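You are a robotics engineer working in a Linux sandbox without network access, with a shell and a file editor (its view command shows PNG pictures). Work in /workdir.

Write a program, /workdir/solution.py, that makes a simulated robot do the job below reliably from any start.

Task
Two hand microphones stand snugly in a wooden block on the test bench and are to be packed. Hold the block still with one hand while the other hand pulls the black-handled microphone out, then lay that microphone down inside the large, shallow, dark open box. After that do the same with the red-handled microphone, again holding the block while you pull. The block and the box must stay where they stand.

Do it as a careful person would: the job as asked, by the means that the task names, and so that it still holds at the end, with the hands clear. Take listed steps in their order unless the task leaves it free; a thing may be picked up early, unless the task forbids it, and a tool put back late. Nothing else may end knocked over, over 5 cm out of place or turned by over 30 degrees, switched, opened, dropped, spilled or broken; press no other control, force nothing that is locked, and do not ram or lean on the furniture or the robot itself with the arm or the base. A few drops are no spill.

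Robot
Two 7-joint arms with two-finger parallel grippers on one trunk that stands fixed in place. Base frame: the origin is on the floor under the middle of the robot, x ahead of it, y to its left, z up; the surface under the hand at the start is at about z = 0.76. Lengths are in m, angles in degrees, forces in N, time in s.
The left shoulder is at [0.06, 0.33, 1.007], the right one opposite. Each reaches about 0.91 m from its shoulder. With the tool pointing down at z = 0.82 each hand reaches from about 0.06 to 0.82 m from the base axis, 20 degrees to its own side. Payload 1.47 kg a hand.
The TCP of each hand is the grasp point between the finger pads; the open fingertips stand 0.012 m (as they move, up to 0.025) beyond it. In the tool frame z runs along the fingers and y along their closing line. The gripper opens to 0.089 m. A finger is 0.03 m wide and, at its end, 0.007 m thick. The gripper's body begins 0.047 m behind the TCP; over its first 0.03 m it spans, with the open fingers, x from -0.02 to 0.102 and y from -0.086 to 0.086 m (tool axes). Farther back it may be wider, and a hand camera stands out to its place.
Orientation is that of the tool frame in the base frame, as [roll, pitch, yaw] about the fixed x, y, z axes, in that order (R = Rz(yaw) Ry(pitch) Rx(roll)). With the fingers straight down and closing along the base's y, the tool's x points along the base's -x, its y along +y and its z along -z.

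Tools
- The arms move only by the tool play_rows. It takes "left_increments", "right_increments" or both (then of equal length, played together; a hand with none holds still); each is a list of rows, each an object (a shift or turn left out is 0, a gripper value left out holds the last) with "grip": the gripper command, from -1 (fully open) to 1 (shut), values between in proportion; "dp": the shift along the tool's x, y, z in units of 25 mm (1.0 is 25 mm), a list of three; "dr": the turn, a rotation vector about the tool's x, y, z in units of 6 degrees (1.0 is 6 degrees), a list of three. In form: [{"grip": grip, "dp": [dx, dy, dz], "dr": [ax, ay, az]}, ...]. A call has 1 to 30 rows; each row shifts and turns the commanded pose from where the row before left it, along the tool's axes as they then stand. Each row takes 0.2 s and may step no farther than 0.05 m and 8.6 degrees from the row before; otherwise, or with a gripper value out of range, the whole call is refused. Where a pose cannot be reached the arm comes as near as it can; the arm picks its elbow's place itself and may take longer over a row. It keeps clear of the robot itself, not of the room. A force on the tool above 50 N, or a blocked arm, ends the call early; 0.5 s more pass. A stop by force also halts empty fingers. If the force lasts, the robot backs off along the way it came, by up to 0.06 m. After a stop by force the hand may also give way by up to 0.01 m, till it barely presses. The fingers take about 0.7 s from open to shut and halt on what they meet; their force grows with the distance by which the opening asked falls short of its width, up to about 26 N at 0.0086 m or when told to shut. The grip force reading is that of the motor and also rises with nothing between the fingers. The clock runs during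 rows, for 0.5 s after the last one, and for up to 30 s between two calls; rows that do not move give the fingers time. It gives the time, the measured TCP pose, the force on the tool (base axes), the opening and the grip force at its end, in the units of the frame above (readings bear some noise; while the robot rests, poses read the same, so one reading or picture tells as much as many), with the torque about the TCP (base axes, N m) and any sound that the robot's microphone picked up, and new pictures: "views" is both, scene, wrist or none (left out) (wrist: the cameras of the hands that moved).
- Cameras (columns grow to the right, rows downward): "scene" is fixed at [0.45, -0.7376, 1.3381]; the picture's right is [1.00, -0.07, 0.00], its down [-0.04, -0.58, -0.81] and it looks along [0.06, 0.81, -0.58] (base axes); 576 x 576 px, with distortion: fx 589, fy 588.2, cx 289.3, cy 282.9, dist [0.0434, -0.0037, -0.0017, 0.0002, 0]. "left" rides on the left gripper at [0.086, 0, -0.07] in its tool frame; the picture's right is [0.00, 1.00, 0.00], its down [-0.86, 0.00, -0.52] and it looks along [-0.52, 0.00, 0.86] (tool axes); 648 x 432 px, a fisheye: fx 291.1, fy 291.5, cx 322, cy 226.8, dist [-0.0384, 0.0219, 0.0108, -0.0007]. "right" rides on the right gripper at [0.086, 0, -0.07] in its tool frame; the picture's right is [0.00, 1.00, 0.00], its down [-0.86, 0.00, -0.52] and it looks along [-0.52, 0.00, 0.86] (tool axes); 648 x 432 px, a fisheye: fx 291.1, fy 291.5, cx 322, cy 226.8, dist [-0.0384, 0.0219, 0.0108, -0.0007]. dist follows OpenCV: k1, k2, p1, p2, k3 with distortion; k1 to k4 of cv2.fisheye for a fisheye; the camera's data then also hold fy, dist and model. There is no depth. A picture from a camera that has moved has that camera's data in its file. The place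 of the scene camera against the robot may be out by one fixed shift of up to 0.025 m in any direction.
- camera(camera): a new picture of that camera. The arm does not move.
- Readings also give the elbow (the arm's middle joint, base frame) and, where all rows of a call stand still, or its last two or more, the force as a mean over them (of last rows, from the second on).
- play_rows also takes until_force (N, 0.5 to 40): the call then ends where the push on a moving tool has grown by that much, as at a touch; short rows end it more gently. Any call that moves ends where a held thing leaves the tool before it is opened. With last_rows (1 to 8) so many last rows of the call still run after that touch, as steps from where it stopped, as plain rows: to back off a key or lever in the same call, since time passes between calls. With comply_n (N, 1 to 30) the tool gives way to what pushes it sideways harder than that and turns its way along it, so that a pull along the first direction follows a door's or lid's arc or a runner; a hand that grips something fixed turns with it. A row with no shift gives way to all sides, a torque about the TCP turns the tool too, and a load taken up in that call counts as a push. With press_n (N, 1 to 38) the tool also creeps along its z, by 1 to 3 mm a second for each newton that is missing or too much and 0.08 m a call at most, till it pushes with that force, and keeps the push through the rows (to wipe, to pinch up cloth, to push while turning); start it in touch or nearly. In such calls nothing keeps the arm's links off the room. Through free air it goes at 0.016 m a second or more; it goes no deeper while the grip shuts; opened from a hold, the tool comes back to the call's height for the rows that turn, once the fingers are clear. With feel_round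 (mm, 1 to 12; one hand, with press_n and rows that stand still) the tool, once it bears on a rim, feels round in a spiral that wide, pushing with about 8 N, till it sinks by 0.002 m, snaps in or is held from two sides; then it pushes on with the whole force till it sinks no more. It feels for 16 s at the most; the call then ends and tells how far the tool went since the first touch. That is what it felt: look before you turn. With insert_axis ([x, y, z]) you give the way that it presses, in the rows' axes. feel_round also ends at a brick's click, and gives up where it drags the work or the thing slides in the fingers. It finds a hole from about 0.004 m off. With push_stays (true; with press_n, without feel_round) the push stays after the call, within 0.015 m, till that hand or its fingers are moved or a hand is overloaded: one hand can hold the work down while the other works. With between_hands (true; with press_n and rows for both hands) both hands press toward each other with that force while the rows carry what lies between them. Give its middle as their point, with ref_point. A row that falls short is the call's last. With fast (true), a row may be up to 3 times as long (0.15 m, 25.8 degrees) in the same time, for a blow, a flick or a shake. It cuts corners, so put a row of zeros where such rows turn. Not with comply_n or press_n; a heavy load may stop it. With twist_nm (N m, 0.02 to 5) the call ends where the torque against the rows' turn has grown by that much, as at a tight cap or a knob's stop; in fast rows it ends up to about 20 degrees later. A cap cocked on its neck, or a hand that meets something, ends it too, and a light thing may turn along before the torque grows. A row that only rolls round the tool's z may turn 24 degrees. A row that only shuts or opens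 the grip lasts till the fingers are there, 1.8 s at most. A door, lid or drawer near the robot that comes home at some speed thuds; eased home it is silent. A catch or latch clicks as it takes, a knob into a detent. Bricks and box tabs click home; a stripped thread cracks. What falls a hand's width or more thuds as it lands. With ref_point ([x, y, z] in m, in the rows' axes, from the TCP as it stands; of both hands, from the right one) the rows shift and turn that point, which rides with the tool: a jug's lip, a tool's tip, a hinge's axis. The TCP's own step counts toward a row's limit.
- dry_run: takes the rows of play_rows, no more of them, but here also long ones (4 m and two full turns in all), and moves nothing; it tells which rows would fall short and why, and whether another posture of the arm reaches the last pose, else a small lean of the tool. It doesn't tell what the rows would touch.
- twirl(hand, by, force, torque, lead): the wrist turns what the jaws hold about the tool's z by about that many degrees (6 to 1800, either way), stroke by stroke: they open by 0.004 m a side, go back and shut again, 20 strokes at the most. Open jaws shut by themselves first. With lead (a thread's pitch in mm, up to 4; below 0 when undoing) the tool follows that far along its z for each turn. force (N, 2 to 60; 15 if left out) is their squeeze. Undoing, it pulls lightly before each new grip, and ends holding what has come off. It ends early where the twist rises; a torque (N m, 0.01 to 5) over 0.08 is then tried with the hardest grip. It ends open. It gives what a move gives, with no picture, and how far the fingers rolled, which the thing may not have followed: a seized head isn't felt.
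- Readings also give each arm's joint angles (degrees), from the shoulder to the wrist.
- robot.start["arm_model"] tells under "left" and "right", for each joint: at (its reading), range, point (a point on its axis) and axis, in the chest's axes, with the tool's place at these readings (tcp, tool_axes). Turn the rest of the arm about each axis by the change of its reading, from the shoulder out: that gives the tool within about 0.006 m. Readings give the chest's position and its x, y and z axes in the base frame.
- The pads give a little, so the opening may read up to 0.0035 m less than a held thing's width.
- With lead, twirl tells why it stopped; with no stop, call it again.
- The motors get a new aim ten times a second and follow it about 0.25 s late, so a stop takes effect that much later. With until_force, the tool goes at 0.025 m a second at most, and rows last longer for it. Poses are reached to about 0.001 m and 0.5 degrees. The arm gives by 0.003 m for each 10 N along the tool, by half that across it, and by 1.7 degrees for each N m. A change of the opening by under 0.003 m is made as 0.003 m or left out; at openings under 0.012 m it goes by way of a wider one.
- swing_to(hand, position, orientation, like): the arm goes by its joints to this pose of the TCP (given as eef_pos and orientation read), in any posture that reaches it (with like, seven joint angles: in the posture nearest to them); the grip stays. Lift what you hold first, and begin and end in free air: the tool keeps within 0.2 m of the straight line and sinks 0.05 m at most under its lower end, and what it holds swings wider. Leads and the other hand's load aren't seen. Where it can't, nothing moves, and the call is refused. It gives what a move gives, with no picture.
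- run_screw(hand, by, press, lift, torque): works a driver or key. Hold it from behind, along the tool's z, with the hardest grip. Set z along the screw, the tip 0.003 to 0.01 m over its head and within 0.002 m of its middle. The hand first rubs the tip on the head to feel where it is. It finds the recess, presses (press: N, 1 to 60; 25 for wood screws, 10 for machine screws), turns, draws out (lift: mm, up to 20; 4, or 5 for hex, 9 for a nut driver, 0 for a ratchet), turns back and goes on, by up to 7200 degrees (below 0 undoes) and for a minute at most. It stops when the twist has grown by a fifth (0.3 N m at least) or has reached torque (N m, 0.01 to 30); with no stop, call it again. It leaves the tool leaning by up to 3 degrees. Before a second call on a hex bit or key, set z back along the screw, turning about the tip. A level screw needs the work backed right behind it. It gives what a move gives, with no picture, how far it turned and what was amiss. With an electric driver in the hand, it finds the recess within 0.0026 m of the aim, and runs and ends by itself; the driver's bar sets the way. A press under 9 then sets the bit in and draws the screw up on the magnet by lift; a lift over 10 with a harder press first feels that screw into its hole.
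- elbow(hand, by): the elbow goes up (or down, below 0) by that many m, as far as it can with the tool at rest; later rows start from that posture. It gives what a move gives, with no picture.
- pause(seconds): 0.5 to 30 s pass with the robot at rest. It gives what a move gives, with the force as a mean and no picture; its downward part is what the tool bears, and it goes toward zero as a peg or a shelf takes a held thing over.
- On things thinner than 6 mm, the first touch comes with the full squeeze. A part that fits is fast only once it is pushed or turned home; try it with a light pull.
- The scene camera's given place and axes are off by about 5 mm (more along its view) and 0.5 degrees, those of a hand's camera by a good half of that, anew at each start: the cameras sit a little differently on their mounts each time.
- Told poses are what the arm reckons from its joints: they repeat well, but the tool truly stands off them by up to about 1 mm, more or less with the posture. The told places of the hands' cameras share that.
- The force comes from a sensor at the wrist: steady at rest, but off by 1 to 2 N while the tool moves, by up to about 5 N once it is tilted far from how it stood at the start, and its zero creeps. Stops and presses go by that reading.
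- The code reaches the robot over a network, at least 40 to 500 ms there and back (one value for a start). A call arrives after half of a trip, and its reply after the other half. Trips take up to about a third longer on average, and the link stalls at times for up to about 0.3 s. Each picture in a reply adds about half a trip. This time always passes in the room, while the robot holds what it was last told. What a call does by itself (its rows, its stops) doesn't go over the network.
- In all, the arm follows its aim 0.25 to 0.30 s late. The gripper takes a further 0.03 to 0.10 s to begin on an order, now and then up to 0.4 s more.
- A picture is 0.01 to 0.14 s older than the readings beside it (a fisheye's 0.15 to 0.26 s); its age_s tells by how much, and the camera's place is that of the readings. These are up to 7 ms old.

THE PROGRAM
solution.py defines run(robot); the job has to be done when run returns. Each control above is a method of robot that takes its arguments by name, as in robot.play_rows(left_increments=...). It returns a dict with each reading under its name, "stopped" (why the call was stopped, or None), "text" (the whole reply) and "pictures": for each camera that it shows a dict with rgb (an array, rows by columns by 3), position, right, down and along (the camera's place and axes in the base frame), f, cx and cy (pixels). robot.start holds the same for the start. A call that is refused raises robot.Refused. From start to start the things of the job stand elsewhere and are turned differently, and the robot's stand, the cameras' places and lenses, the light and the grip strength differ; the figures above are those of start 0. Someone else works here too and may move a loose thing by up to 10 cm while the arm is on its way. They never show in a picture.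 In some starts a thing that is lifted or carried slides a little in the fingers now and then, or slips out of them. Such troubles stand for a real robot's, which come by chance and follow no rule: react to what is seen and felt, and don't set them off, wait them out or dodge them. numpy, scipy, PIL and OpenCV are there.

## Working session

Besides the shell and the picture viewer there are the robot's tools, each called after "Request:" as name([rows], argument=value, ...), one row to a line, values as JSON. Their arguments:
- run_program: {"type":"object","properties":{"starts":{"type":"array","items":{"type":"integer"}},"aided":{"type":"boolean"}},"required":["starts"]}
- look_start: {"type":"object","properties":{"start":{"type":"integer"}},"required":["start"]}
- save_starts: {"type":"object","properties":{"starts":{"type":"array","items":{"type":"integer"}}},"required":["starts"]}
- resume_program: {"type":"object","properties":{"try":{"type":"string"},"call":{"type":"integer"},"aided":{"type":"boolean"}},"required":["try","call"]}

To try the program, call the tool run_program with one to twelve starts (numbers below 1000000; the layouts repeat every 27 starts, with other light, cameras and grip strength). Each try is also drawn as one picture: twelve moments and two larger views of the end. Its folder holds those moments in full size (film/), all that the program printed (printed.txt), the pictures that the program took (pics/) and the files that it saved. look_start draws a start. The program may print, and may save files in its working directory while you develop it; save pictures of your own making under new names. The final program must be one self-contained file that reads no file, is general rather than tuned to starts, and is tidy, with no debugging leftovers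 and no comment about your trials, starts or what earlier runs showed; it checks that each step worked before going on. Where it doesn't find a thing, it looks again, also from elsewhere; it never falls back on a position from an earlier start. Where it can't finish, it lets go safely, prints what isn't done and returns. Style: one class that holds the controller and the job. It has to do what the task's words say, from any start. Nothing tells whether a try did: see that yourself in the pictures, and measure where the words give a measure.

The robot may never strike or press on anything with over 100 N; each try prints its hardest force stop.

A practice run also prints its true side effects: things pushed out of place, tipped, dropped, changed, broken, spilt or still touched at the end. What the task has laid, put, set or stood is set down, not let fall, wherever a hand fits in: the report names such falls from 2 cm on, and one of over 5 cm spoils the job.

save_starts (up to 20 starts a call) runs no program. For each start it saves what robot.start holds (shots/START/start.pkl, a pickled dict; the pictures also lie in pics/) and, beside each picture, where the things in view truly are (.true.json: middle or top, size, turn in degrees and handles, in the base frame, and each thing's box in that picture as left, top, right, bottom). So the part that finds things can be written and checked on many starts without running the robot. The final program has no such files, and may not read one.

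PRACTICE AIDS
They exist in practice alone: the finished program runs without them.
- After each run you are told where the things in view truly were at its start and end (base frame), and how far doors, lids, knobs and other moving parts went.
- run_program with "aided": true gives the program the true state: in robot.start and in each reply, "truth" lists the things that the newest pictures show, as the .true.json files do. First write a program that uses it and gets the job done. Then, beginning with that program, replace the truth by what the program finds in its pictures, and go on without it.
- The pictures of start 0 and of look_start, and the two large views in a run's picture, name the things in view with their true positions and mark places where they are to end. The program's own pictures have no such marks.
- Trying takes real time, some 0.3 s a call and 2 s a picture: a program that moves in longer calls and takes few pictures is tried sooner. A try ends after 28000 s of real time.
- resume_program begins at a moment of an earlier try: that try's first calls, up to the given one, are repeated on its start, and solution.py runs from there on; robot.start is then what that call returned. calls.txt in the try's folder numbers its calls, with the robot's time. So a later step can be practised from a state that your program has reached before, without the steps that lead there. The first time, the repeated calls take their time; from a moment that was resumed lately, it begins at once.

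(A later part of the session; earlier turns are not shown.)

```bash
cd /workdir; ls; ls runs; ls runs/007_start21; for s in 21 53 7 17 25 3 40 49; do echo "== $s"; grep -E '!!|inhand' runs/007_start$s/log.txt | cut -c1-220 | head -30; done
```

```text
dev
pics
runs
shots
solution.py
start0
003_start0
004_start2
005_start25
006_start1
006_start13
006_start17
006_start19
006_start25
006_start7
007_start17
007_start21
007_start25
007_start3
007_start40
007_start49
007_start53
007_start7
calls.txt
film
film.png
log.txt
o01.pkl
o02.pkl
o03.pkl
o04.pkl
o05.pkl
o06.pkl
o07.pkl
o08.pkl
o09.pkl
o10.pkl
o11.pkl
o12.pkl
o13.pkl
o14.pkl
o15.pkl
o16.pkl
o17.pkl
o18.pkl
o19.pkl
o20.pkl
o21.pkl
o22.pkl
o23.pkl
pics
printed.txt
solution.py
== 21
   inhand [-0.0079 -0.0004  0.015 ] 0 tool tilt 0 w 0.0344 t 21.5
   inhand [-0.0077 -0.0004  0.0152] 0 tool tilt 0 w 0.0344 t 24.3
   inhand [-0.0077 -0.0004  0.0152] 0 tool tilt 0 w 0.0344 t 24.3
   inhand [-0.0082 -0.0004  0.0159] 0 tool tilt 0 w 0.0344 t 26.0
   inhand [-0.0076 -0.0016  0.0148] 0 tool tilt 0 w 0.0344 t 26.0
   inhand [-0.0083  0.0004  0.0155] 85 tool tilt 85 w 0.0344 t 30.8
   inhand [-0.0083  0.0005  0.0153] 85 tool tilt 85 w 0.0344 t 32.0
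   inhand [-0.0083  0.0005  0.0153] 85 tool tilt 85 w 0.0344 t 32.0
   inhand [-0.008  -0.0002  0.0157] 86 tool tilt 86 w 0.0344 t 33.7
   inhand [-0.0076 -0.0004  0.0167] 86 tool tilt 86 w 0.0344 t 33.7
   inhand [-0.0075  0.0002  0.0153] 86 tool tilt 86 w 0.0344 t 36.6
   inhand [-0.0075  0.0002  0.0153] 86 tool tilt 86 w 0.0344 t 36.6
   inhand [-0.0087 -0.0002  0.0159] 0 tool tilt 0 w 0.0344 t 53.0
   inhand [-0.0089  0.0001  0.0158] 0 tool tilt 0 w 0.0344 t 54.7
!!SHORT right [-0.001 -0.002 -0.052] None
   inhand [-0.0089  0.0001  0.0158] 0 tool tilt 0 w 0.0344 t 54.7
!!MOVED microphone block [ 0.785  0.106  0.79  -0.075] [ 0.771  0.095  0.797 -0.086] t 57.1 [0.765, 0.1525, 0.8046] [0.719, 0.053, 0.8866]
   inhand [0.0002 0.0006 0.0282] 23 tool tilt 0 w 0.0336 t 57.1
!!MOVED flat gift box [ 0.578 -0.025  0.778  0.057] [ 0.57  -0.026  0.778  0.058] t 57.1 [0.765, 0.1525, 0.8046] [0.719, 0.053, 0.8866]
!!SHORT right [ 0.005 -0.001  0.002] None
   inhand [0.0002 0.0006 0.0282] 23 tool tilt 0 w 0.0336 t 57.1
!!MOVED microphone block [ 0.771  0.095  0.797 -0.086] [ 0.787  0.063  0.79  -0.114] t 59.9 [0.7706, 0.1586, 0.8059] [0.6756, 0.0433, 0.8872]
   inhand [0.0361 0.0406 0.0875] 2 tool tilt 20 w 0.0 t 59.9
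!!MOVED flat gift box [ 0.57  -0.026  0.778  0.058] [ 0.56  -0.028  0.778  0.06 ] t 59.9 [0.7706, 0.1586, 0.8059] [0.6756, 0.0433, 0.8872]
!!SHORT right [ 0.131  0.039 -0.007] stopped in row 5 (left hand): the held thing left the tool; the commanded pose is now the measured one
   inhand [0.0353 0.0448 0.0871] 0 tool tilt 20 w 0.0 t 61.0
   inhand [0.0353 0.0448 0.0871] 0 tool tilt 20 w 0.0 t 61.0
   inhand [ 0.133   0.1863 -0.0908] 0 tool tilt 86 w 0.0 t 64.2
   inhand [ 0.133   0.1863 -0.0908] 0 tool tilt 86 w 0.0 t 64.2
   inhand [ 0.1222  0.1862 -0.1152] 0 tool tilt 86 w 0.0 t 67.5
== 53
!!SHORT right [-0.03  -0.009  0.015] None
   inhand [-0.0072  0.0009  0.0528] 3 tool tilt 0 w 0.0 t 21.4
   inhand [-0.0312 -0.001   0.066 ] 4 tool tilt 0 w 0.0 t 23.5
!!SHORT right [-0.    -0.002 -0.037] None
   inhand [-0.0312 -0.001   0.066 ] 4 tool tilt 0 w 0.0 t 23.5
   inhand [-0.0052 -0.001   0.1263] 0 tool tilt 0 w 0.0 t 25.4
   inhand [-0.0052 -0.001   0.1263] 0 tool tilt 0 w 0.0 t 25.4
   inhand [ 0.0215 -0.4048  0.0305] 0 tool tilt 86 w 0.0 t 30.9
   inhand [ 0.0207 -0.4045  0.0305] 0 tool tilt 86 w 0.0 t 32.1
   inhand [ 0.0207 -0.4045  0.0305] 0 tool tilt 86 w 0.0 t 32.1
   inhand [-0.0051 -0.4049 -0.0407] 0 tool tilt 86 w 0.0 t 34.0
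   inhand [-0.0051 -0.4049 -0.0407] 0 tool tilt 86 w 0.0 t 34.0
   inhand [-0.0167 -0.405  -0.0601] 0 tool tilt 85 w 0.0 t 37.4
   inhand [-0.0167 -0.405  -0.0601] 0 tool tilt 85 w 0.0 t 37.4
   inhand [-0.0085  0.0001  0.0173] 0 tool tilt 0 w 0.0346 t 55.1
   inhand [-0.0086  0.0002  0.0169] 0 tool tilt 0 w 0.0346 t 57.0
!!SHORT right [-0.001 -0.002 -0.045] None
   inhand [-0.0086  0.0002  0.0169] 0 tool tilt 0 w 0.0346 t 57.0
!!MOVED microphone block [ 0.786  0.106  0.79  -0.075] [ 0.772  0.095  0.795 -0.086] t 59.5 [0.7653, 0.1529, 0.8034] [0.7182, 0.0519, 0.8926]
   inhand [-0.0004  0.0006  0.0293] 24 tool tilt 0 w 0.0335 t 59.5
!!SHORT right [ 0.004 -0.002  0.001] None
   inhand [-0.0004  0.0006  0.0293] 24 tool tilt 0 w 0.0335 t 59.5
!!MOVED microphone block [ 0.772  0.095  0.795 -0.086] [ 0.745  0.054  0.79  -0.114] t 62.0 [0.7708, 0.1601, 0.8038] [0.6601, 0.0083, 0.8974]
   inhand [ 0.0131 -0.0005  0.0346] 30 tool tilt 16 w 0.0324 t 62.0
!!SHORT right [0.233 0.201 0.003] stopped in row 5 (left hand): the held thing left the tool; the commanded pose is now the measured one
   inhand [ 0.0131 -0.0005  0.0346] 30 tool tilt 16 w 0.0324 t 63.2
   inhand [ 0.0131 -0.0005  0.0346] 30 tool tilt 16 w 0.0324 t 63.2
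!!MOVED microphone block [ 0.745  0.054  0.79  -0.114] [ 0.705  0.022  0.79  -0.114] t 65.2 [0.7706, 0.1599, 0.8047] [0.5954, -0.0476, 0.876]
   inhand [ 0.0506 -0.0388  0.034 ] 28 tool tilt 36 w 0.0 t 65.2
!!SHORT right [0.169 0.145 0.057] stopped in row 5 (right hand): the held thing left the tool; the commanded pose is now the measured one
== 7
   inhand [-0.0081  0.      0.0166] 0 tool tilt 0 w 0.0345 t 21.8
   inhand [-0.0079 -0.0004  0.0168] 0 tool tilt 0 w 0.0345 t 24.4
   inhand [-0.0079 -0.0004  0.0168] 0 tool tilt 0 w 0.0345 t 24.4
   inhand [-0.0079 -0.0004  0.0168] 0 tool tilt 0 w 0.0345 t 24.4
   inhand [-0.0082 -0.0001  0.0166] 0 tool tilt 0 w 0.0345 t 26.0
   inhand [-0.0081 -0.0002  0.0165] 0 tool tilt 0 w 0.0345 t 27.6
   inhand [-0.0082 -0.0001  0.0166] 0 tool tilt 0 w 0.0345 t 32.9
   inhand [-0.0079  0.0004  0.0165] 0 tool tilt 0 w 0.0345 t 34.1
   inhand [-0.0088  0.0004  0.017 ] 0 tool tilt 0 w 0.0345 t 34.1
   inhand [-0.009   0.0003  0.0164] 86 tool tilt 86 w 0.0345 t 39.7
   inhand [-0.0088 -0.0004  0.017 ] 86 tool tilt 86 w 0.0345 t 40.8
   inhand [-0.0088 -0.0004  0.017 ] 86 tool tilt 86 w 0.0345 t 40.8
   inhand [-0.0092 -0.0002  0.0165] 85 tool tilt 85 w 0.0345 t 42.3
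   inhand [-0.0088 -0.0002  0.0175] 85 tool tilt 85 w 0.0345 t 42.3
   inhand [-0.0085  0.0001  0.0164] 87 tool tilt 85 w 0.0345 t 45.0
   inhand [-0.0085  0.0001  0.0164] 87 tool tilt 85 w 0.0345 t 45.0
   inhand [-0.0108  0.0002  0.0172] 0 tool tilt 0 w 0.0348 t 74.2
   inhand [-0.0108 -0.0002  0.0177] 0 tool tilt 0 w 0.0348 t 76.7
   inhand [-0.0108 -0.0002  0.0177] 0 tool tilt 0 w 0.0348 t 76.7
   inhand [-0.0108 -0.0002  0.0177] 0 tool tilt 0 w 0.0348 t 76.7
   inhand [-0.0105  0.      0.0172] 0 tool tilt 0 w 0.0348 t 78.4
   inhand [-0.0105 -0.0001  0.0172] 0 tool tilt 0 w 0.0348 t 80.0
   inhand [-0.0105 -0.0001  0.0172] 0 tool tilt 0 w 0.0348 t 85.2
   inhand [-0.0107  0.0008  0.0176] 0 tool tilt 0 w 0.0348 t 86.5
   inhand [-0.011   0.0002  0.0169] 0 tool tilt 0 w 0.0348 t 86.5
   inhand [-0.0108  0.0002  0.0173] 86 tool tilt 86 w 0.0348 t 92.3
   inhand [-0.0109 -0.0006  0.0173] 86 tool tilt 86 w 0.0348 t 93.4
   inhand [-0.0109 -0.0006  0.0173] 86 tool tilt 86 w 0.0348 t 93.4
   inhand [-0.0107 -0.0005  0.0177] 85 tool tilt 85 w 0.0348 t 94.9
   inhand [-0.0107 -0.0005  0.0177] 85 tool tilt 85 w 0.0348 t 94.9
== 17
   inhand [-0.0086  0.0012  0.0164] 0 tool tilt 0 w 0.0343 t 25.5
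   inhand [-0.0077  0.0005  0.0166] 1 tool tilt 0 w 0.0343 t 28.9
   inhand [-0.0077  0.0005  0.0166] 1 tool tilt 0 w 0.0343 t 28.9
   inhand [-0.0084  0.0006  0.0169] 1 tool tilt 0 w 0.0343 t 32.1
   inhand [-0.0084  0.0006  0.0169] 1 tool tilt 0 w 0.0343 t 32.1
   inhand [-0.0075  0.0002  0.0173] 85 tool tilt 86 w 0.0341 t 40.0
   inhand [-0.0075  0.0003  0.0173] 85 tool tilt 86 w 0.0341 t 41.4
   inhand [-0.0075  0.0003  0.0173] 85 tool tilt 86 w 0.0341 t 41.4
   inhand [-0.0067  0.0007  0.0179] 85 tool tilt 85 w 0.0341 t 43.8
   inhand [-0.0075  0.      0.0181] 85 tool tilt 85 w 0.0341 t 43.8
   inhand [-0.0073  0.0005  0.0179] 85 tool tilt 85 w 0.0341 t 47.3
   inhand [-0.0073  0.0005  0.0179] 85 tool tilt 85 w 0.0341 t 47.3
   inhand [-0.0076  0.0003  0.0181] 0 tool tilt 0 w 0.0343 t 67.6
   inhand [-0.0067  0.0001  0.0182] 0 tool tilt 0 w 0.0343 t 71.0
   inhand [-0.0067  0.0001  0.0182] 0 tool tilt 0 w 0.0343 t 71.0
   inhand [-0.007   0.0007  0.0181] 0 tool tilt 0 w 0.0343 t 73.4
   inhand [-0.0073 -0.0005  0.0175] 0 tool tilt 0 w 0.0343 t 73.4
   inhand [-0.0065  0.      0.0194] 85 tool tilt 86 w 0.0343 t 80.3
   inhand [-0.0064  0.0001  0.0194] 85 tool tilt 86 w 0.0343 t 81.7
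   inhand [-0.0064  0.0001  0.0194] 85 tool tilt 86 w 0.0343 t 81.7
   inhand [-0.0063 -0.      0.0202] 85 tool tilt 86 w 0.0341 t 84.1
   inhand [-0.0066 -0.      0.0192] 85 tool tilt 86 w 0.0341 t 84.1
   inhand [-0.0065 -0.0002  0.0196] 85 tool tilt 85 w 0.0341 t 87.4
   inhand [-0.0058  0.0004  0.0193] 85 tool tilt 85 w 0.0341 t 87.4
== 25
   inhand [-0.0089 -0.0002  0.015 ] 0 tool tilt 0 w 0.0344 t 30.9
   inhand [-0.009  -0.0003  0.0162] 1 tool tilt 0 w 0.0344 t 34.3
   inhand [-0.009  -0.0003  0.0162] 1 tool tilt 0 w 0.0344 t 34.3
   inhand [-0.009  -0.0003  0.0162] 1 tool tilt 0 w 0.0344 t 34.3
   inhand [-0.0088  0.0003  0.0159] 1 tool tilt 0 w 0.0344 t 37.3
   inhand [-0.0088  0.0002  0.0158] 1 tool tilt 0 w 0.0344 t 39.1
   inhand [-0.0088  0.0003  0.0159] 0 tool tilt 0 w 0.0344 t 45.3
   inhand [-0.0085 -0.0007  0.0157] 0 tool tilt 0 w 0.0344 t 47.1
   inhand [-0.0085 -0.0007  0.0157] 0 tool tilt 0 w 0.0344 t 47.1
   inhand [-0.0091 -0.0002  0.0159] 81 tool tilt 82 w 0.0344 t 55.2
   inhand [-0.0092  0.0005  0.0155] 85 tool tilt 86 w 0.0344 t 57.6
   inhand [-0.009   0.0003  0.0158] 85 tool tilt 86 w 0.0344 t 59.1
   inhand [-0.009   0.0003  0.0158] 85 tool tilt 86 w 0.0344 t 59.1
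   inhand [-0.0096 -0.0001  0.0163] 85 tool tilt 86 w 0.0344 t 61.4
   inhand [-0.009   0.0007  0.0161] 85 tool tilt 86 w 0.0344 t 61.4
   inhand [-0.0093  0.0001  0.0151] 87 tool tilt 85 w 0.0344 t 65.2
   inhand [-0.0093  0.0001  0.0151] 87 tool tilt 85 w 0.0344 t 65.2
   inhand [-0.0117 -0.0006  0.0162] 0 tool tilt 0 w 0.0348 t 103.1
   inhand [-0.0122 -0.0002  0.0161] 0 tool tilt 0 w 0.0348 t 106.5
   inhand [-0.0119 -0.0009  0.0167] 0 tool tilt 0 w 0.0348 t 106.5
   inhand [-0.0119 -0.0009  0.0167] 0 tool tilt 0 w 0.0348 t 106.5
   inhand [-0.0117  0.0001  0.0164] 0 tool tilt 0 w 0.0348 t 109.5
   inhand [-0.0117 -0.0001  0.0164] 0 tool tilt 0 w 0.0348 t 111.4
   inhand [-0.0116  0.0001  0.0164] 0 tool tilt 0 w 0.0348 t 116.8
   inhand [-0.0121 -0.0001  0.0169] 0 tool tilt 0 w 0.0348 t 118.6
   inhand [-0.0121 -0.0001  0.0169] 0 tool tilt 0 w 0.0348 t 118.6
   inhand [-0.0129  0.0001  0.0167] 82 tool tilt 82 w 0.0348 t 126.8
   inhand [-0.0124 -0.0001  0.0168] 85 tool tilt 86 w 0.0348 t 129.0
   inhand [-0.0128  0.0002  0.0166] 85 tool tilt 86 w 0.0348 t 130.4
   inhand [-0.0125  0.0002  0.0175] 85 tool tilt 86 w 0.0348 t 130.4
== 3
   inhand [-0.0083  0.0016  0.0164] 1 tool tilt 0 w 0.0345 t 20.5
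   inhand [-0.0088  0.0013  0.0163] 1 tool tilt 0 w 0.0345 t 23.3
   inhand [-0.0087  0.0003  0.0166] 1 tool tilt 0 w 0.0345 t 23.3
   inhand [-0.0078  0.0008  0.0162] 1 tool tilt 0 w 0.0345 t 24.9
   inhand [-0.0077 -0.0002  0.0164] 1 tool tilt 0 w 0.0345 t 24.9
   inhand [-0.0086  0.0004  0.0162] 85 tool tilt 85 w 0.0345 t 30.2
   inhand [-0.0086  0.0001  0.0162] 85 tool tilt 85 w 0.0345 t 31.4
   inhand [-0.0086  0.0001  0.0162] 85 tool tilt 85 w 0.0345 t 31.4
   inhand [-0.0086  0.0006  0.0165] 86 tool tilt 86 w 0.0345 t 33.0
   inhand [-0.0093  0.0012  0.0168] 86 tool tilt 86 w 0.0345 t 33.0
   inhand [-0.0083  0.      0.0168] 85 tool tilt 86 w 0.0345 t 35.9
   inhand [-0.0083  0.      0.0168] 85 tool tilt 86 w 0.0345 t 35.9
   inhand [-0.0087  0.0009  0.0159] 0 tool tilt 0 w 0.0345 t 50.4
   inhand [-0.0079  0.0015  0.0163] 0 tool tilt 0 w 0.0345 t 53.1
   inhand [-0.0079  0.0015  0.0163] 0 tool tilt 0 w 0.0345 t 53.1
   inhand [-0.0083  0.0007  0.0159] 1 tool tilt 0 w 0.0345 t 54.7
   inhand [-0.0083  0.0007  0.0159] 1 tool tilt 0 w 0.0345 t 54.7
   inhand [-0.0081  0.0005  0.0164] 85 tool tilt 85 w 0.0345 t 59.9
   inhand [-0.0081  0.0008  0.0164] 85 tool tilt 85 w 0.0345 t 61.1
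   inhand [-0.0081  0.0008  0.0164] 85 tool tilt 85 w 0.0345 t 61.1
   inhand [-0.0085  0.0008  0.0163] 86 tool tilt 86 w 0.0345 t 62.7
   inhand [-0.0085  0.0008  0.0163] 86 tool tilt 86 w 0.0345 t 62.7
   inhand [-0.0081  0.0006  0.0165] 85 tool tilt 86 w 0.0345 t 65.5
   inhand [-0.0081  0.0006  0.0165] 85 tool tilt 86 w 0.0345 t 65.5
== 40
   inhand [-0.0081 -0.      0.0165] 0 tool tilt 0 w 0.0344 t 28.8
   inhand [-0.0085  0.0002  0.0161] 1 tool tilt 0 w 0.0344 t 32.1
   inhand [-0.0085  0.0002  0.0161] 1 tool tilt 0 w 0.0344 t 32.1
   inhand [-0.0085  0.0002  0.0161] 1 tool tilt 0 w 0.0344 t 32.1
   inhand [-0.0079 -0.0002  0.0164] 1 tool tilt 0 w 0.0344 t 35.1
   inhand [-0.0079 -0.0004  0.0163] 1 tool tilt 0 w 0.0344 t 36.9
   inhand [-0.0079 -0.0002  0.0164] 1 tool tilt 0 w 0.0344 t 42.5
   inhand [-0.0088  0.      0.0164] 1 tool tilt 0 w 0.0344 t 44.1
   inhand [-0.0088  0.      0.0164] 1 tool tilt 0 w 0.0344 t 44.1
   inhand [-0.008  -0.0001  0.0163] 86 tool tilt 86 w 0.0344 t 50.8
   inhand [-0.0081 -0.0002  0.0163] 86 tool tilt 86 w 0.0344 t 52.2
   inhand [-0.0081 -0.0002  0.0163] 86 tool tilt 86 w 0.0344 t 52.2
   inhand [-0.0084 -0.      0.0162] 86 tool tilt 86 w 0.0344 t 54.6
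   inhand [-0.0084 -0.      0.0162] 86 tool tilt 86 w 0.0344 t 54.6
   inhand [-0.0083  0.      0.0158] 87 tool tilt 86 w 0.0344 t 58.2
   inhand [-0.0083  0.      0.0158] 87 tool tilt 86 w 0.0344 t 58.2
   inhand [-0.0115 -0.      0.0181] 0 tool tilt 0 w 0.0348 t 95.2
   inhand [-0.012   0.0002  0.0184] 0 tool tilt 0 w 0.0348 t 98.5
   inhand [-0.0118 -0.0005  0.0189] 0 tool tilt 0 w 0.0348 t 98.5
   inhand [-0.0118 -0.0005  0.0189] 0 tool tilt 0 w 0.0348 t 98.5
   inhand [-0.0121  0.0001  0.0189] 0 tool tilt 0 w 0.0348 t 101.5
   inhand [-0.0122  0.      0.0188] 0 tool tilt 0 w 0.0348 t 103.2
   inhand [-0.0123  0.0001  0.0188] 0 tool tilt 0 w 0.0348 t 109.5
   inhand [-0.0116  0.0001  0.0184] 0 tool tilt 0 w 0.0348 t 111.2
   inhand [-0.0114 -0.0007  0.0189] 0 tool tilt 0 w 0.0348 t 111.2
   inhand [-0.0114  0.0002  0.0181] 85 tool tilt 85 w 0.0348 t 117.9
   inhand [-0.0115 -0.0004  0.0187] 85 tool tilt 85 w 0.0348 t 119.3
   inhand [-0.0115 -0.0004  0.0187] 85 tool tilt 85 w 0.0348 t 119.3
   inhand [-0.0122  0.0003  0.0186] 85 tool tilt 86 w 0.0348 t 121.7
   inhand [-0.0116  0.0011  0.0183] 85 tool tilt 86 w 0.0348 t 121.7
== 49
   inhand [-0.0096 -0.0003  0.0156] 0 tool tilt 0 w 0.0349 t 26.3
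   inhand [-0.0103 -0.0003  0.0158] 1 tool tilt 0 w 0.0349 t 29.3
   inhand [-0.0094 -0.0003  0.0153] 1 tool tilt 0 w 0.0349 t 29.3
   inhand [-0.0094 -0.0003  0.0153] 1 tool tilt 0 w 0.0349 t 29.3
   inhand [-0.0102  0.      0.0157] 1 tool tilt 0 w 0.0349 t 31.9
   inhand [-0.0101 -0.0001  0.0156] 1 tool tilt 0 w 0.0349 t 33.6
   inhand [-0.0103 -0.0001  0.0155] 1 tool tilt 0 w 0.0349 t 39.2
   inhand [-0.0093  0.0003  0.0159] 1 tool tilt 0 w 0.0349 t 40.6
   inhand [-0.0105 -0.0004  0.0156] 1 tool tilt 0 w 0.0349 t 40.6
   inhand [-0.0103 -0.0005  0.0157] 85 tool tilt 86 w 0.0349 t 47.2
   inhand [-0.0107  0.0004  0.016 ] 85 tool tilt 86 w 0.0349 t 48.5
   inhand [-0.0107  0.0004  0.016 ] 85 tool tilt 86 w 0.0349 t 48.5
   inhand [-0.0102 -0.0003  0.0157] 85 tool tilt 86 w 0.0349 t 50.5
   inhand [-0.0102 -0.0003  0.0157] 85 tool tilt 86 w 0.0349 t 50.5
   inhand [-0.011  -0.0002  0.0154] 87 tool tilt 85 w 0.0349 t 53.8
   inhand [-0.011  -0.0002  0.0154] 87 tool tilt 85 w 0.0349 t 53.8
   inhand [-0.0125 -0.0005  0.0174] 0 tool tilt 0 w 0.0349 t 88.6
   inhand [-0.0123 -0.0002  0.0176] 0 tool tilt 0 w 0.0349 t 91.6
   inhand [-0.0126 -0.0009  0.0169] 0 tool tilt 0 w 0.0349 t 91.6
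   inhand [-0.0129 -0.0001  0.0164] 0 tool tilt 0 w 0.0349 t 91.6
   inhand [-0.0128 -0.0006  0.0171] 0 tool tilt 0 w 0.0349 t 94.0
   inhand [-0.0127 -0.0007  0.0169] 0 tool tilt 0 w 0.0349 t 95.5
   inhand [-0.0128 -0.0007  0.017 ] 0 tool tilt 0 w 0.0349 t 101.0
   inhand [-0.0129 -0.0001  0.0172] 0 tool tilt 0 w 0.0349 t 102.4
   inhand [-0.0129 -0.0001  0.0172] 0 tool tilt 0 w 0.0349 t 102.4
   inhand [-0.013  0.     0.017] 85 tool tilt 86 w 0.0349 t 109.3
   inhand [-0.0135  0.0002  0.0172] 85 tool tilt 85 w 0.0349 t 110.5
   inhand [-0.0135  0.0002  0.0172] 85 tool tilt 85 w 0.0349 t 110.5
   inhand [-0.0132 -0.0003  0.0177] 85 tool tilt 86 w 0.0349 t 112.5
   inhand [-0.0125  0.0004  0.0175] 85 tool tilt 86 w 0.0349 t 112.5
```

```bash
cd /workdir; cat dev/kin.py dev/cam.py dev/lib.py dev/e4.py dev/common.py
```

```text
import numpy as np
from scipy.spatial.transform import Rotation as Rot
def rotv(v): return Rot.from_rotvec(v).as_matrix()
def rot(axis,ang):
    x,y,z=axis;K=np.array([[0,-z,y],[z,0,-x],[-y,x,0]])
    return np.eye(3)+np.sin(ang)*K+(1-np.cos(ang))*K@K
class Arm:
    def __init__(s,m,chest):
        s.at=np.radians(m['at']);s.rng=np.radians(m['range']);s.pt=np.array(m['point'])+chest
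        s.ax=np.array(m['axis']);s.ax/=np.linalg.norm(s.ax,axis=1)[:,None]
        s.tcp=np.array(m['tcp'])+chest;s.R=Rot.from_matrix(np.array(m['tool_axes']).T).as_matrix()
    def fk(s,q):
        R=np.eye(3);t=np.zeros(3);P=[];A=[]
        for i in range(7):
            P.append(R@s.pt[i]+t);A.append(R@s.ax[i])
            Ri=rot(s.ax[i],q[i]-s.at[i]);t=t+R@(s.pt[i]-Ri@s.pt[i]);R=R@Ri
        return R@s.tcp+t,R@s.R,np.array(P),np.array(A)
    def ik(s,p,R,q,n=80):
        q=q.copy()
        for k in range(n):
            pp,RR,P,A=s.fk(q)
            e=np.r_[p-pp,0.2*Rot.from_matrix(R@RR.T).as_rotvec()]
            if np.linalg.norm(e)<2e-4: break
            J=np.vstack([np.cross(A,pp-P).T,0.2*A.T])
            dq=J.T@np.linalg.solve(J@J.T+(1e-4+0.05*e@e)*np.eye(6),e)
            dq*=min(1,0.3/np.abs(dq).max())
            q=np.clip(q+dq,s.rng[:,0]+.05,s.rng[:,1]-.05)
        return q,np.linalg.norm(e)
def aim(heading,pitch,roll=0):
    "tool z at heading, pitched down; roll 0: camera up"
    h,p=np.radians([heading,pitch])
    z=np.array([np.cos(h)*np.cos(p),np.sin(h)*np.cos(p),-np.sin(p)])
    x=np.array([np.cos(h)*np.sin(p),np.sin(h)*np.sin(p),np.cos(p)])
    return np.c_[x,np.cross(z,x),z]@rot([0,0,1],np.radians(roll))
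import numpy as np,cv2
def project(pic,P):
    P=np.asarray(P,float);c=(P-pic['position'])@np.array([pic['right'],pic['down'],pic['along']]).T
    x,y,z=c[...,0],c[...,1],c[...,2];k=pic['dist']
    if pic['model']=='fisheye':
        r=np.hypot(x,y)+1e-9;t=np.arctan2(r,z);t2=t*t
        s=t*(1+t2*(k[0]+t2*(k[1]+t2*(k[2]+t2*k[3]))))/r;a,b=x*s,y*s
    else:
        x,y=x/z,y/z;r2=x*x+y*y;s=1+r2*(k[0]+r2*(k[1]+r2*k[4]))
        a=x*s+2*k[2]*x*y+k[3]*(r2+2*x*x);b=y*s+k[2]*(r2+2*y*y)+2*k[3]*x*y
    return np.stack([pic['f']*a+pic['cx'],pic['fy']*b+pic['cy']],-1)
def plane(pic,o,ex,ey,xs,ys):
    P=o+xs[None,:,None]*ex+ys[:,None,None]*ey
    uv=project(pic,P).astype(np.float32)
    return cv2.remap(pic['rgb'],uv[...,0],uv[...,1],cv2.INTER_CUBIC)
import pickle,time
class Dev:
    def __init__(s,robot):
        s.r=robot;s.last=robot.start;s.n=0
        if 'arm_model' in robot.start:
            ch=np.array(robot.start['chest position'])
            s.arm={h:Arm(robot.start['arm_model'][h],ch) for h in('left','right')}
    def call(s,name,**k):
        o=getattr(s.r,name)(**k)
        if 'left_eef_pos' in o: s.last=o
        if o.get('pictures'):
            s.n+=1;pickle.dump(o,open(f'o{s.n:02d}.pkl','wb'))
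        return o
    def pose(s,h):
        return np.array(s.last[h+'_eef_pos']),Rot.from_euler('xyz',s.last[h+'_orientation'],degrees=True).as_matrix()
    def q(s,h): return np.radians(s.last[h+'_joint angles'])
    def rows(s,h,p,R,step=.03,turn=7,n=1):
        p0,R0=s.pose(h);R=R0 if R is None else R
        rv=Rot.from_matrix(R0.T@R).as_rotvec()
        n=int(max(n,np.ceil(np.linalg.norm(p-p0)/step),np.ceil(np.degrees(np.linalg.norm(rv))/turn)))
        return [{'dp':((R0@rotv(rv*i/n)).T@(p-p0)/n/.025).tolist(),'dr':(np.degrees(rv)/n/6).tolist()} for i in range(n)]
    def show(s,tag,h=None):
        o=s.last
        for h in ([h] if h else ['left','right']):
            print(f"[{tag}] t={o['time']} {h} p={o[h+'_eef_pos']} o={o[h+'_orientation']} F={o[h+'_wrist_force']} T={o[h+'_wrist_torque']} w={o[h+'_opening']} g={o[h+'_finger_force']} q={o[h+'_joint angles']} stop={o['stopped']}")
        extra=[l for l in o['text'].split('\n') if not l.startswith(('left_','right_','chest','time','left joints','right joints'))]
        if extra: print('    ',extra)
    def move(s,h,p,R=None,step=.03,turn=7,grip=None,tag='move',**k):
        rows=s.rows(h,np.array(p),R,step,turn)
        if grip is not None: rows[0]['grip']=grip
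        while rows:
            o=s.call('play_rows',**{h+'_increments':rows[:30]},**(k if len(rows)<=30 else {a:b for a,b in k.items() if a!='views'}));rows=rows[30:]
            if o['stopped']:break
        s.show(tag,h);return o
    def grip(s,h,g,tag='grip',**k):
        o=s.call('play_rows',**{h+'_increments':[{'grip':g}]},**k);s.show(tag,h);return o
    def swing(s,h,p,R,like=None):
        k={} if like is None else {'like':np.degrees(like).tolist()}
        o=s.call('swing_to',hand=h,position=list(map(float,p)),orientation=Rot.from_matrix(R).as_euler('xyz',degrees=True).tolist(),**k);s.show('swing',h);return o
    def truth(s):
        return {t['name']+('_top' if 'top' in t else ''):t for t in s.last['truth']['things']} if isinstance(s.last['truth'],dict) else {t['name']+('_top' if 'top' in t else ''):t for t in s.last['truth']}
def G(w): return float(np.clip(1-2*w/0.089,-1,1))
UP=np.array([0,0,1.])
def layR(m,phi,tau):
    "tool axes that lay the mic (held at pitch phi) along m, leaning tau about it"
    x=np.cos(np.radians(phi))*m+np.sin(np.radians(phi))*-UP
    z=-np.sin(np.radians(phi))*m+np.cos(np.radians(phi))*-UP
    return rot(m,np.radians(tau))@np.c_[x,np.cross(z,x),z]
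SH={'left':np.array([.06,.33,1.007]),'right':np.array([.06,-.33,1.007])}
def slack(h,p,R):
    v=p-.247*R[:,2]-SH[h];a=v@R[:,2];b=np.linalg.norm(v-a*R[:,2])
    return .649-np.hypot(a,b-.076)
_log=open('log.txt','w')
def print(*a): _log.write(' '.join(map(str,a))+'\n');_log.flush()
class Job(Dev):
    prev={};known={}
    def truth(s):
        s.known.update(Dev.truth(s));return s.known
    def call(s,name,**k):
        o=Dev.call(s,name,**k);s.truth()
        if 'truth' in o and name!='dry_run':
            for t in o['truth']:
                n=t['name']
                if 'top' in t: continue
                if n in('microphone block','flat gift box') or 'AA' in n or n=='sponge':
                    v=np.r_[t['centre'],t.get('yaw',0)/1000]
                    if n in s.prev and np.abs(v-s.prev[n]).max()>.0025: print('!!MOVED',n,s.prev[n],v,'t',s.last['time'],s.last['left_eef_pos'],s.last['right_eef_pos'])
                    s.prev[n]=v
                if s.held and n.startswith(s.held[1]+' hand'):
                    p,R=s.pose(s.held[0]);print('   inhand',np.round(R.T@(np.array(t['centre'])-p),4),t['tilt'],'tool tilt',round(np.degrees(np.arccos((R@[np.cos(.436),0,-np.sin(.436)])[2]))),'w',s.last[s.held[0]+'_opening'],'t',s.last['time'])
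        for h in SH:
            P=s.arm[h].fk(s.q(h))[2];s.low=min(s.low,(round(P[4][2],3),h,s.last['time']),(round(P[3][2],3),h+'elbow',s.last['time']))
        return o
    def go(s,h,p,R,**k):
        o=s.move(h,p,R,**k);pp,RR=s.pose(h)
        if np.linalg.norm(pp-p)>.004 or (o['stopped']):print('!!SHORT',h,np.round(pp-p,3),o['stopped'])
    def stage(s,h,P,R):
        p,R0=s.pose(h)
        if p[2]<.99:s.go(h,p+(1.03-p[2])*UP,aim(0,90) if R0[2,2]<-.8 and 0 else R0,step=.03)
        p=P-.15*R[:,2];p[2]=1.04
        s.swing(h,p,R,np.radians([10 if h=='left' else 30,30,-10,90,130,35,-120]));s.call('camera',camera=h)
    def lay(s,h,k,sg):
        s.call('camera',camera='scene');T=s.truth()
        B=np.array(T['flat gift box_top']['top']);b=np.radians(T['flat gift box']['yaw']);m0=np.array([np.cos(b),np.sin(b),0]);side=np.cross(UP,m0);side*=np.sign(side@[1,-.2,0])
        C=[];R0=s.pose(h)[1]
        for m in (m0,-m0):
            for tau in (0,-10,10,-20,20,-30,30):
                R=layR(m,20.5,tau);P=B-sg*.037*side+.008*m;P[2]=.783;p=P-.012*R[:,2]
                sl=min(slack(h,p,R),slack(h,p+.1*UP,R))
                if sl>.015:C.append((abs(tau)*3+np.degrees(Rot.from_matrix(R0.T@R).magnitude()),tau,p,R,sl))
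        for c,tau,p,R,sl in sorted(C,key=lambda c:c[0]):
            t=s.r.dry_run(**{h+'_increments':s.rows(h,p+.1*UP,R,step=.05,turn=10)+[{'dp':(R.T@-UP*4.2).tolist()}]})['text'];print(round(c),tau,round(sl,3),t[:150])
            if t.startswith('every'):break
        else: print('!!NOPLAN');return
        s.go(h,p+.1*UP,R,step=.02,turn=5,tag='carry');s.call('pause',seconds=.5);s.call('camera',camera=h)
        T=s.truth();p=p+np.array(T['flat gift box_top']['top'])-B
        s.go(h,p+.025*UP,R,step=.02);s.call('camera',camera=h)
        s.move(h,p-.01*UP,R,step=.003,until_force=2.5,tag='down');s.call('camera',camera=h)
        s.held=None
        s.grip(h,G(.052))
        s.go(h,p+.1*UP,R,step=.02);s.call('camera',camera=h);s.go(h,p+.2*UP+.08*(SH[h]-p)/np.linalg.norm(SH[h]-p)-.05*m,R,step=.03);s.call('camera',camera=h)
        print({k:(v['centre'],v['tilt']) for k,v in s.truth().items() if 'hand mic' in k})
    def block(s,h):
        s.call('camera',camera=h);T=s.truth()
        c=np.array(T['microphone block']['centre']);c[2]=0
        a=np.radians(T['microphone block']['yaw']);u=np.array([np.cos(a),np.sin(a),0])
        return c,u,np.cross(UP,u),np.degrees(a)
    def pull(s,h,k,K,R):
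        s.go(h,K-.08*R[:,2],R,grip=-1);s.call('camera',camera=h);s.grip(h,G(.047))
        s.go(h,K-.012*R[:,2],R,step=.015)
        s.grip(h,1);s.held=(h,k);s.call('camera',camera=h)
        s.go(h,s.pose(h)[0]+.065*UP,R,step=.008,tag='pull');s.call('camera',camera=h)
    def run(s):
        s.held=None;s.low=(9,);s.truth()
        c,u,n,H=s.block('scene')
        RL=aim(H,20);pl=c-.055*u+.805*UP;RR=aim(H+90,25)
        sl=slack('left',pl,RL),slack('right',c-.03*u+.866*UP-.012*RR[:,2],RR);print('slack',sl)
        if min(sl)>.008:
            s.stage('left',pl,RL);s.stage('right',c,RR)
            s.go('left',pl-.06*RL[:,2]+.03*UP,RL)
            c,u,n,H=s.block('left');RL=aim(H,20);pl=c-.055*u+.805*UP;RR=aim(H+90,25)
            s.go('left',pl-.05*RL[:,2],RL);s.go('left',pl,RL,step=.015);s.grip('left',1)
            for k,sg in (('black',-1),('red',1)):
                if k=='red':s.stage('right',c,RR)
                s.pull('right',k,c+sg*.03*u+.866*UP,RR)
                s.go('right',s.pose('right')[0]-.07*n,RR,step=.02)
                s.lay('right',k,sg)
            s.grip('left',-1);s.go('left',pl-.08*RL[:,2],RL,step=.015)
        else:
            for k,sg,zg,hd in (('black',-1,.866,30),('red',1,.870,25)):
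                RR=aim(H+110,25);RL=aim(H+hd,25)
                s.stage('left',c-.03*u,RL);s.stage('right',c+.05*u,RR)
                s.go('left',c+sg*.03*u+zg*UP-.15*RL[:,2],RL);s.block('left')
                pr=c+.046*u-.026*n+.82*UP-.0245*RR[:,2]+.015*RR[:,0]
                s.go('right',pr-.08*RR[:,2]+.02*UP,RR)
                c,u,n,H=s.block('right')
                pr=c+.046*u-.026*n+.82*UP-.0245*RR[:,2]+.015*RR[:,0]
                s.grip('right',1)
                s.go('right',pr+.012*UP,RR)
                s.move('right',pr-.01*UP,RR,until_force=4,step=.005)
                s.call('play_rows',right_increments=[{}]*8,press_n=12,comply_n=3,push_stays=True,insert_axis=(RR.T@-UP).tolist(),views='both');s.show('press','right')
                s.pull('left',k,c+sg*.03*u+zg*UP,RL);s.show('press','right');s.call('camera',camera='right')
                s.move('right',s.pose('right')[0]+.03*UP,RR,step=.01);s.go('right',s.pose('right')[0]-.07*RR[:,2],RR,step=.02)
                s.go('right',np.array([.5,-.55,1.08]),aim(-15,35),grip=-1)
                s.go('left',s.pose('left')[0]-.05*n-.02*u,RL,step=.02)
                s.lay('left',k,sg)
        print('lowest',s.low)
def run(robot): Job(robot).run()
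import pickle,json,numpy as np,cv2,glob,os
def load(s): return pickle.load(open(f'/workdir/shots/{s}/start.pkl','rb'))
def truth(s):
    T={}
    for c in ['scene','left','right']:
        for t in json.load(open(f'/workdir/shots/{s}/pics/000_{c}.true.json'))['things']:
            k=t['name']+('_top' if 'top' in t else '')
            T.setdefault(k,dict(t)).setdefault('seen',[]).append(c)
    return T
```

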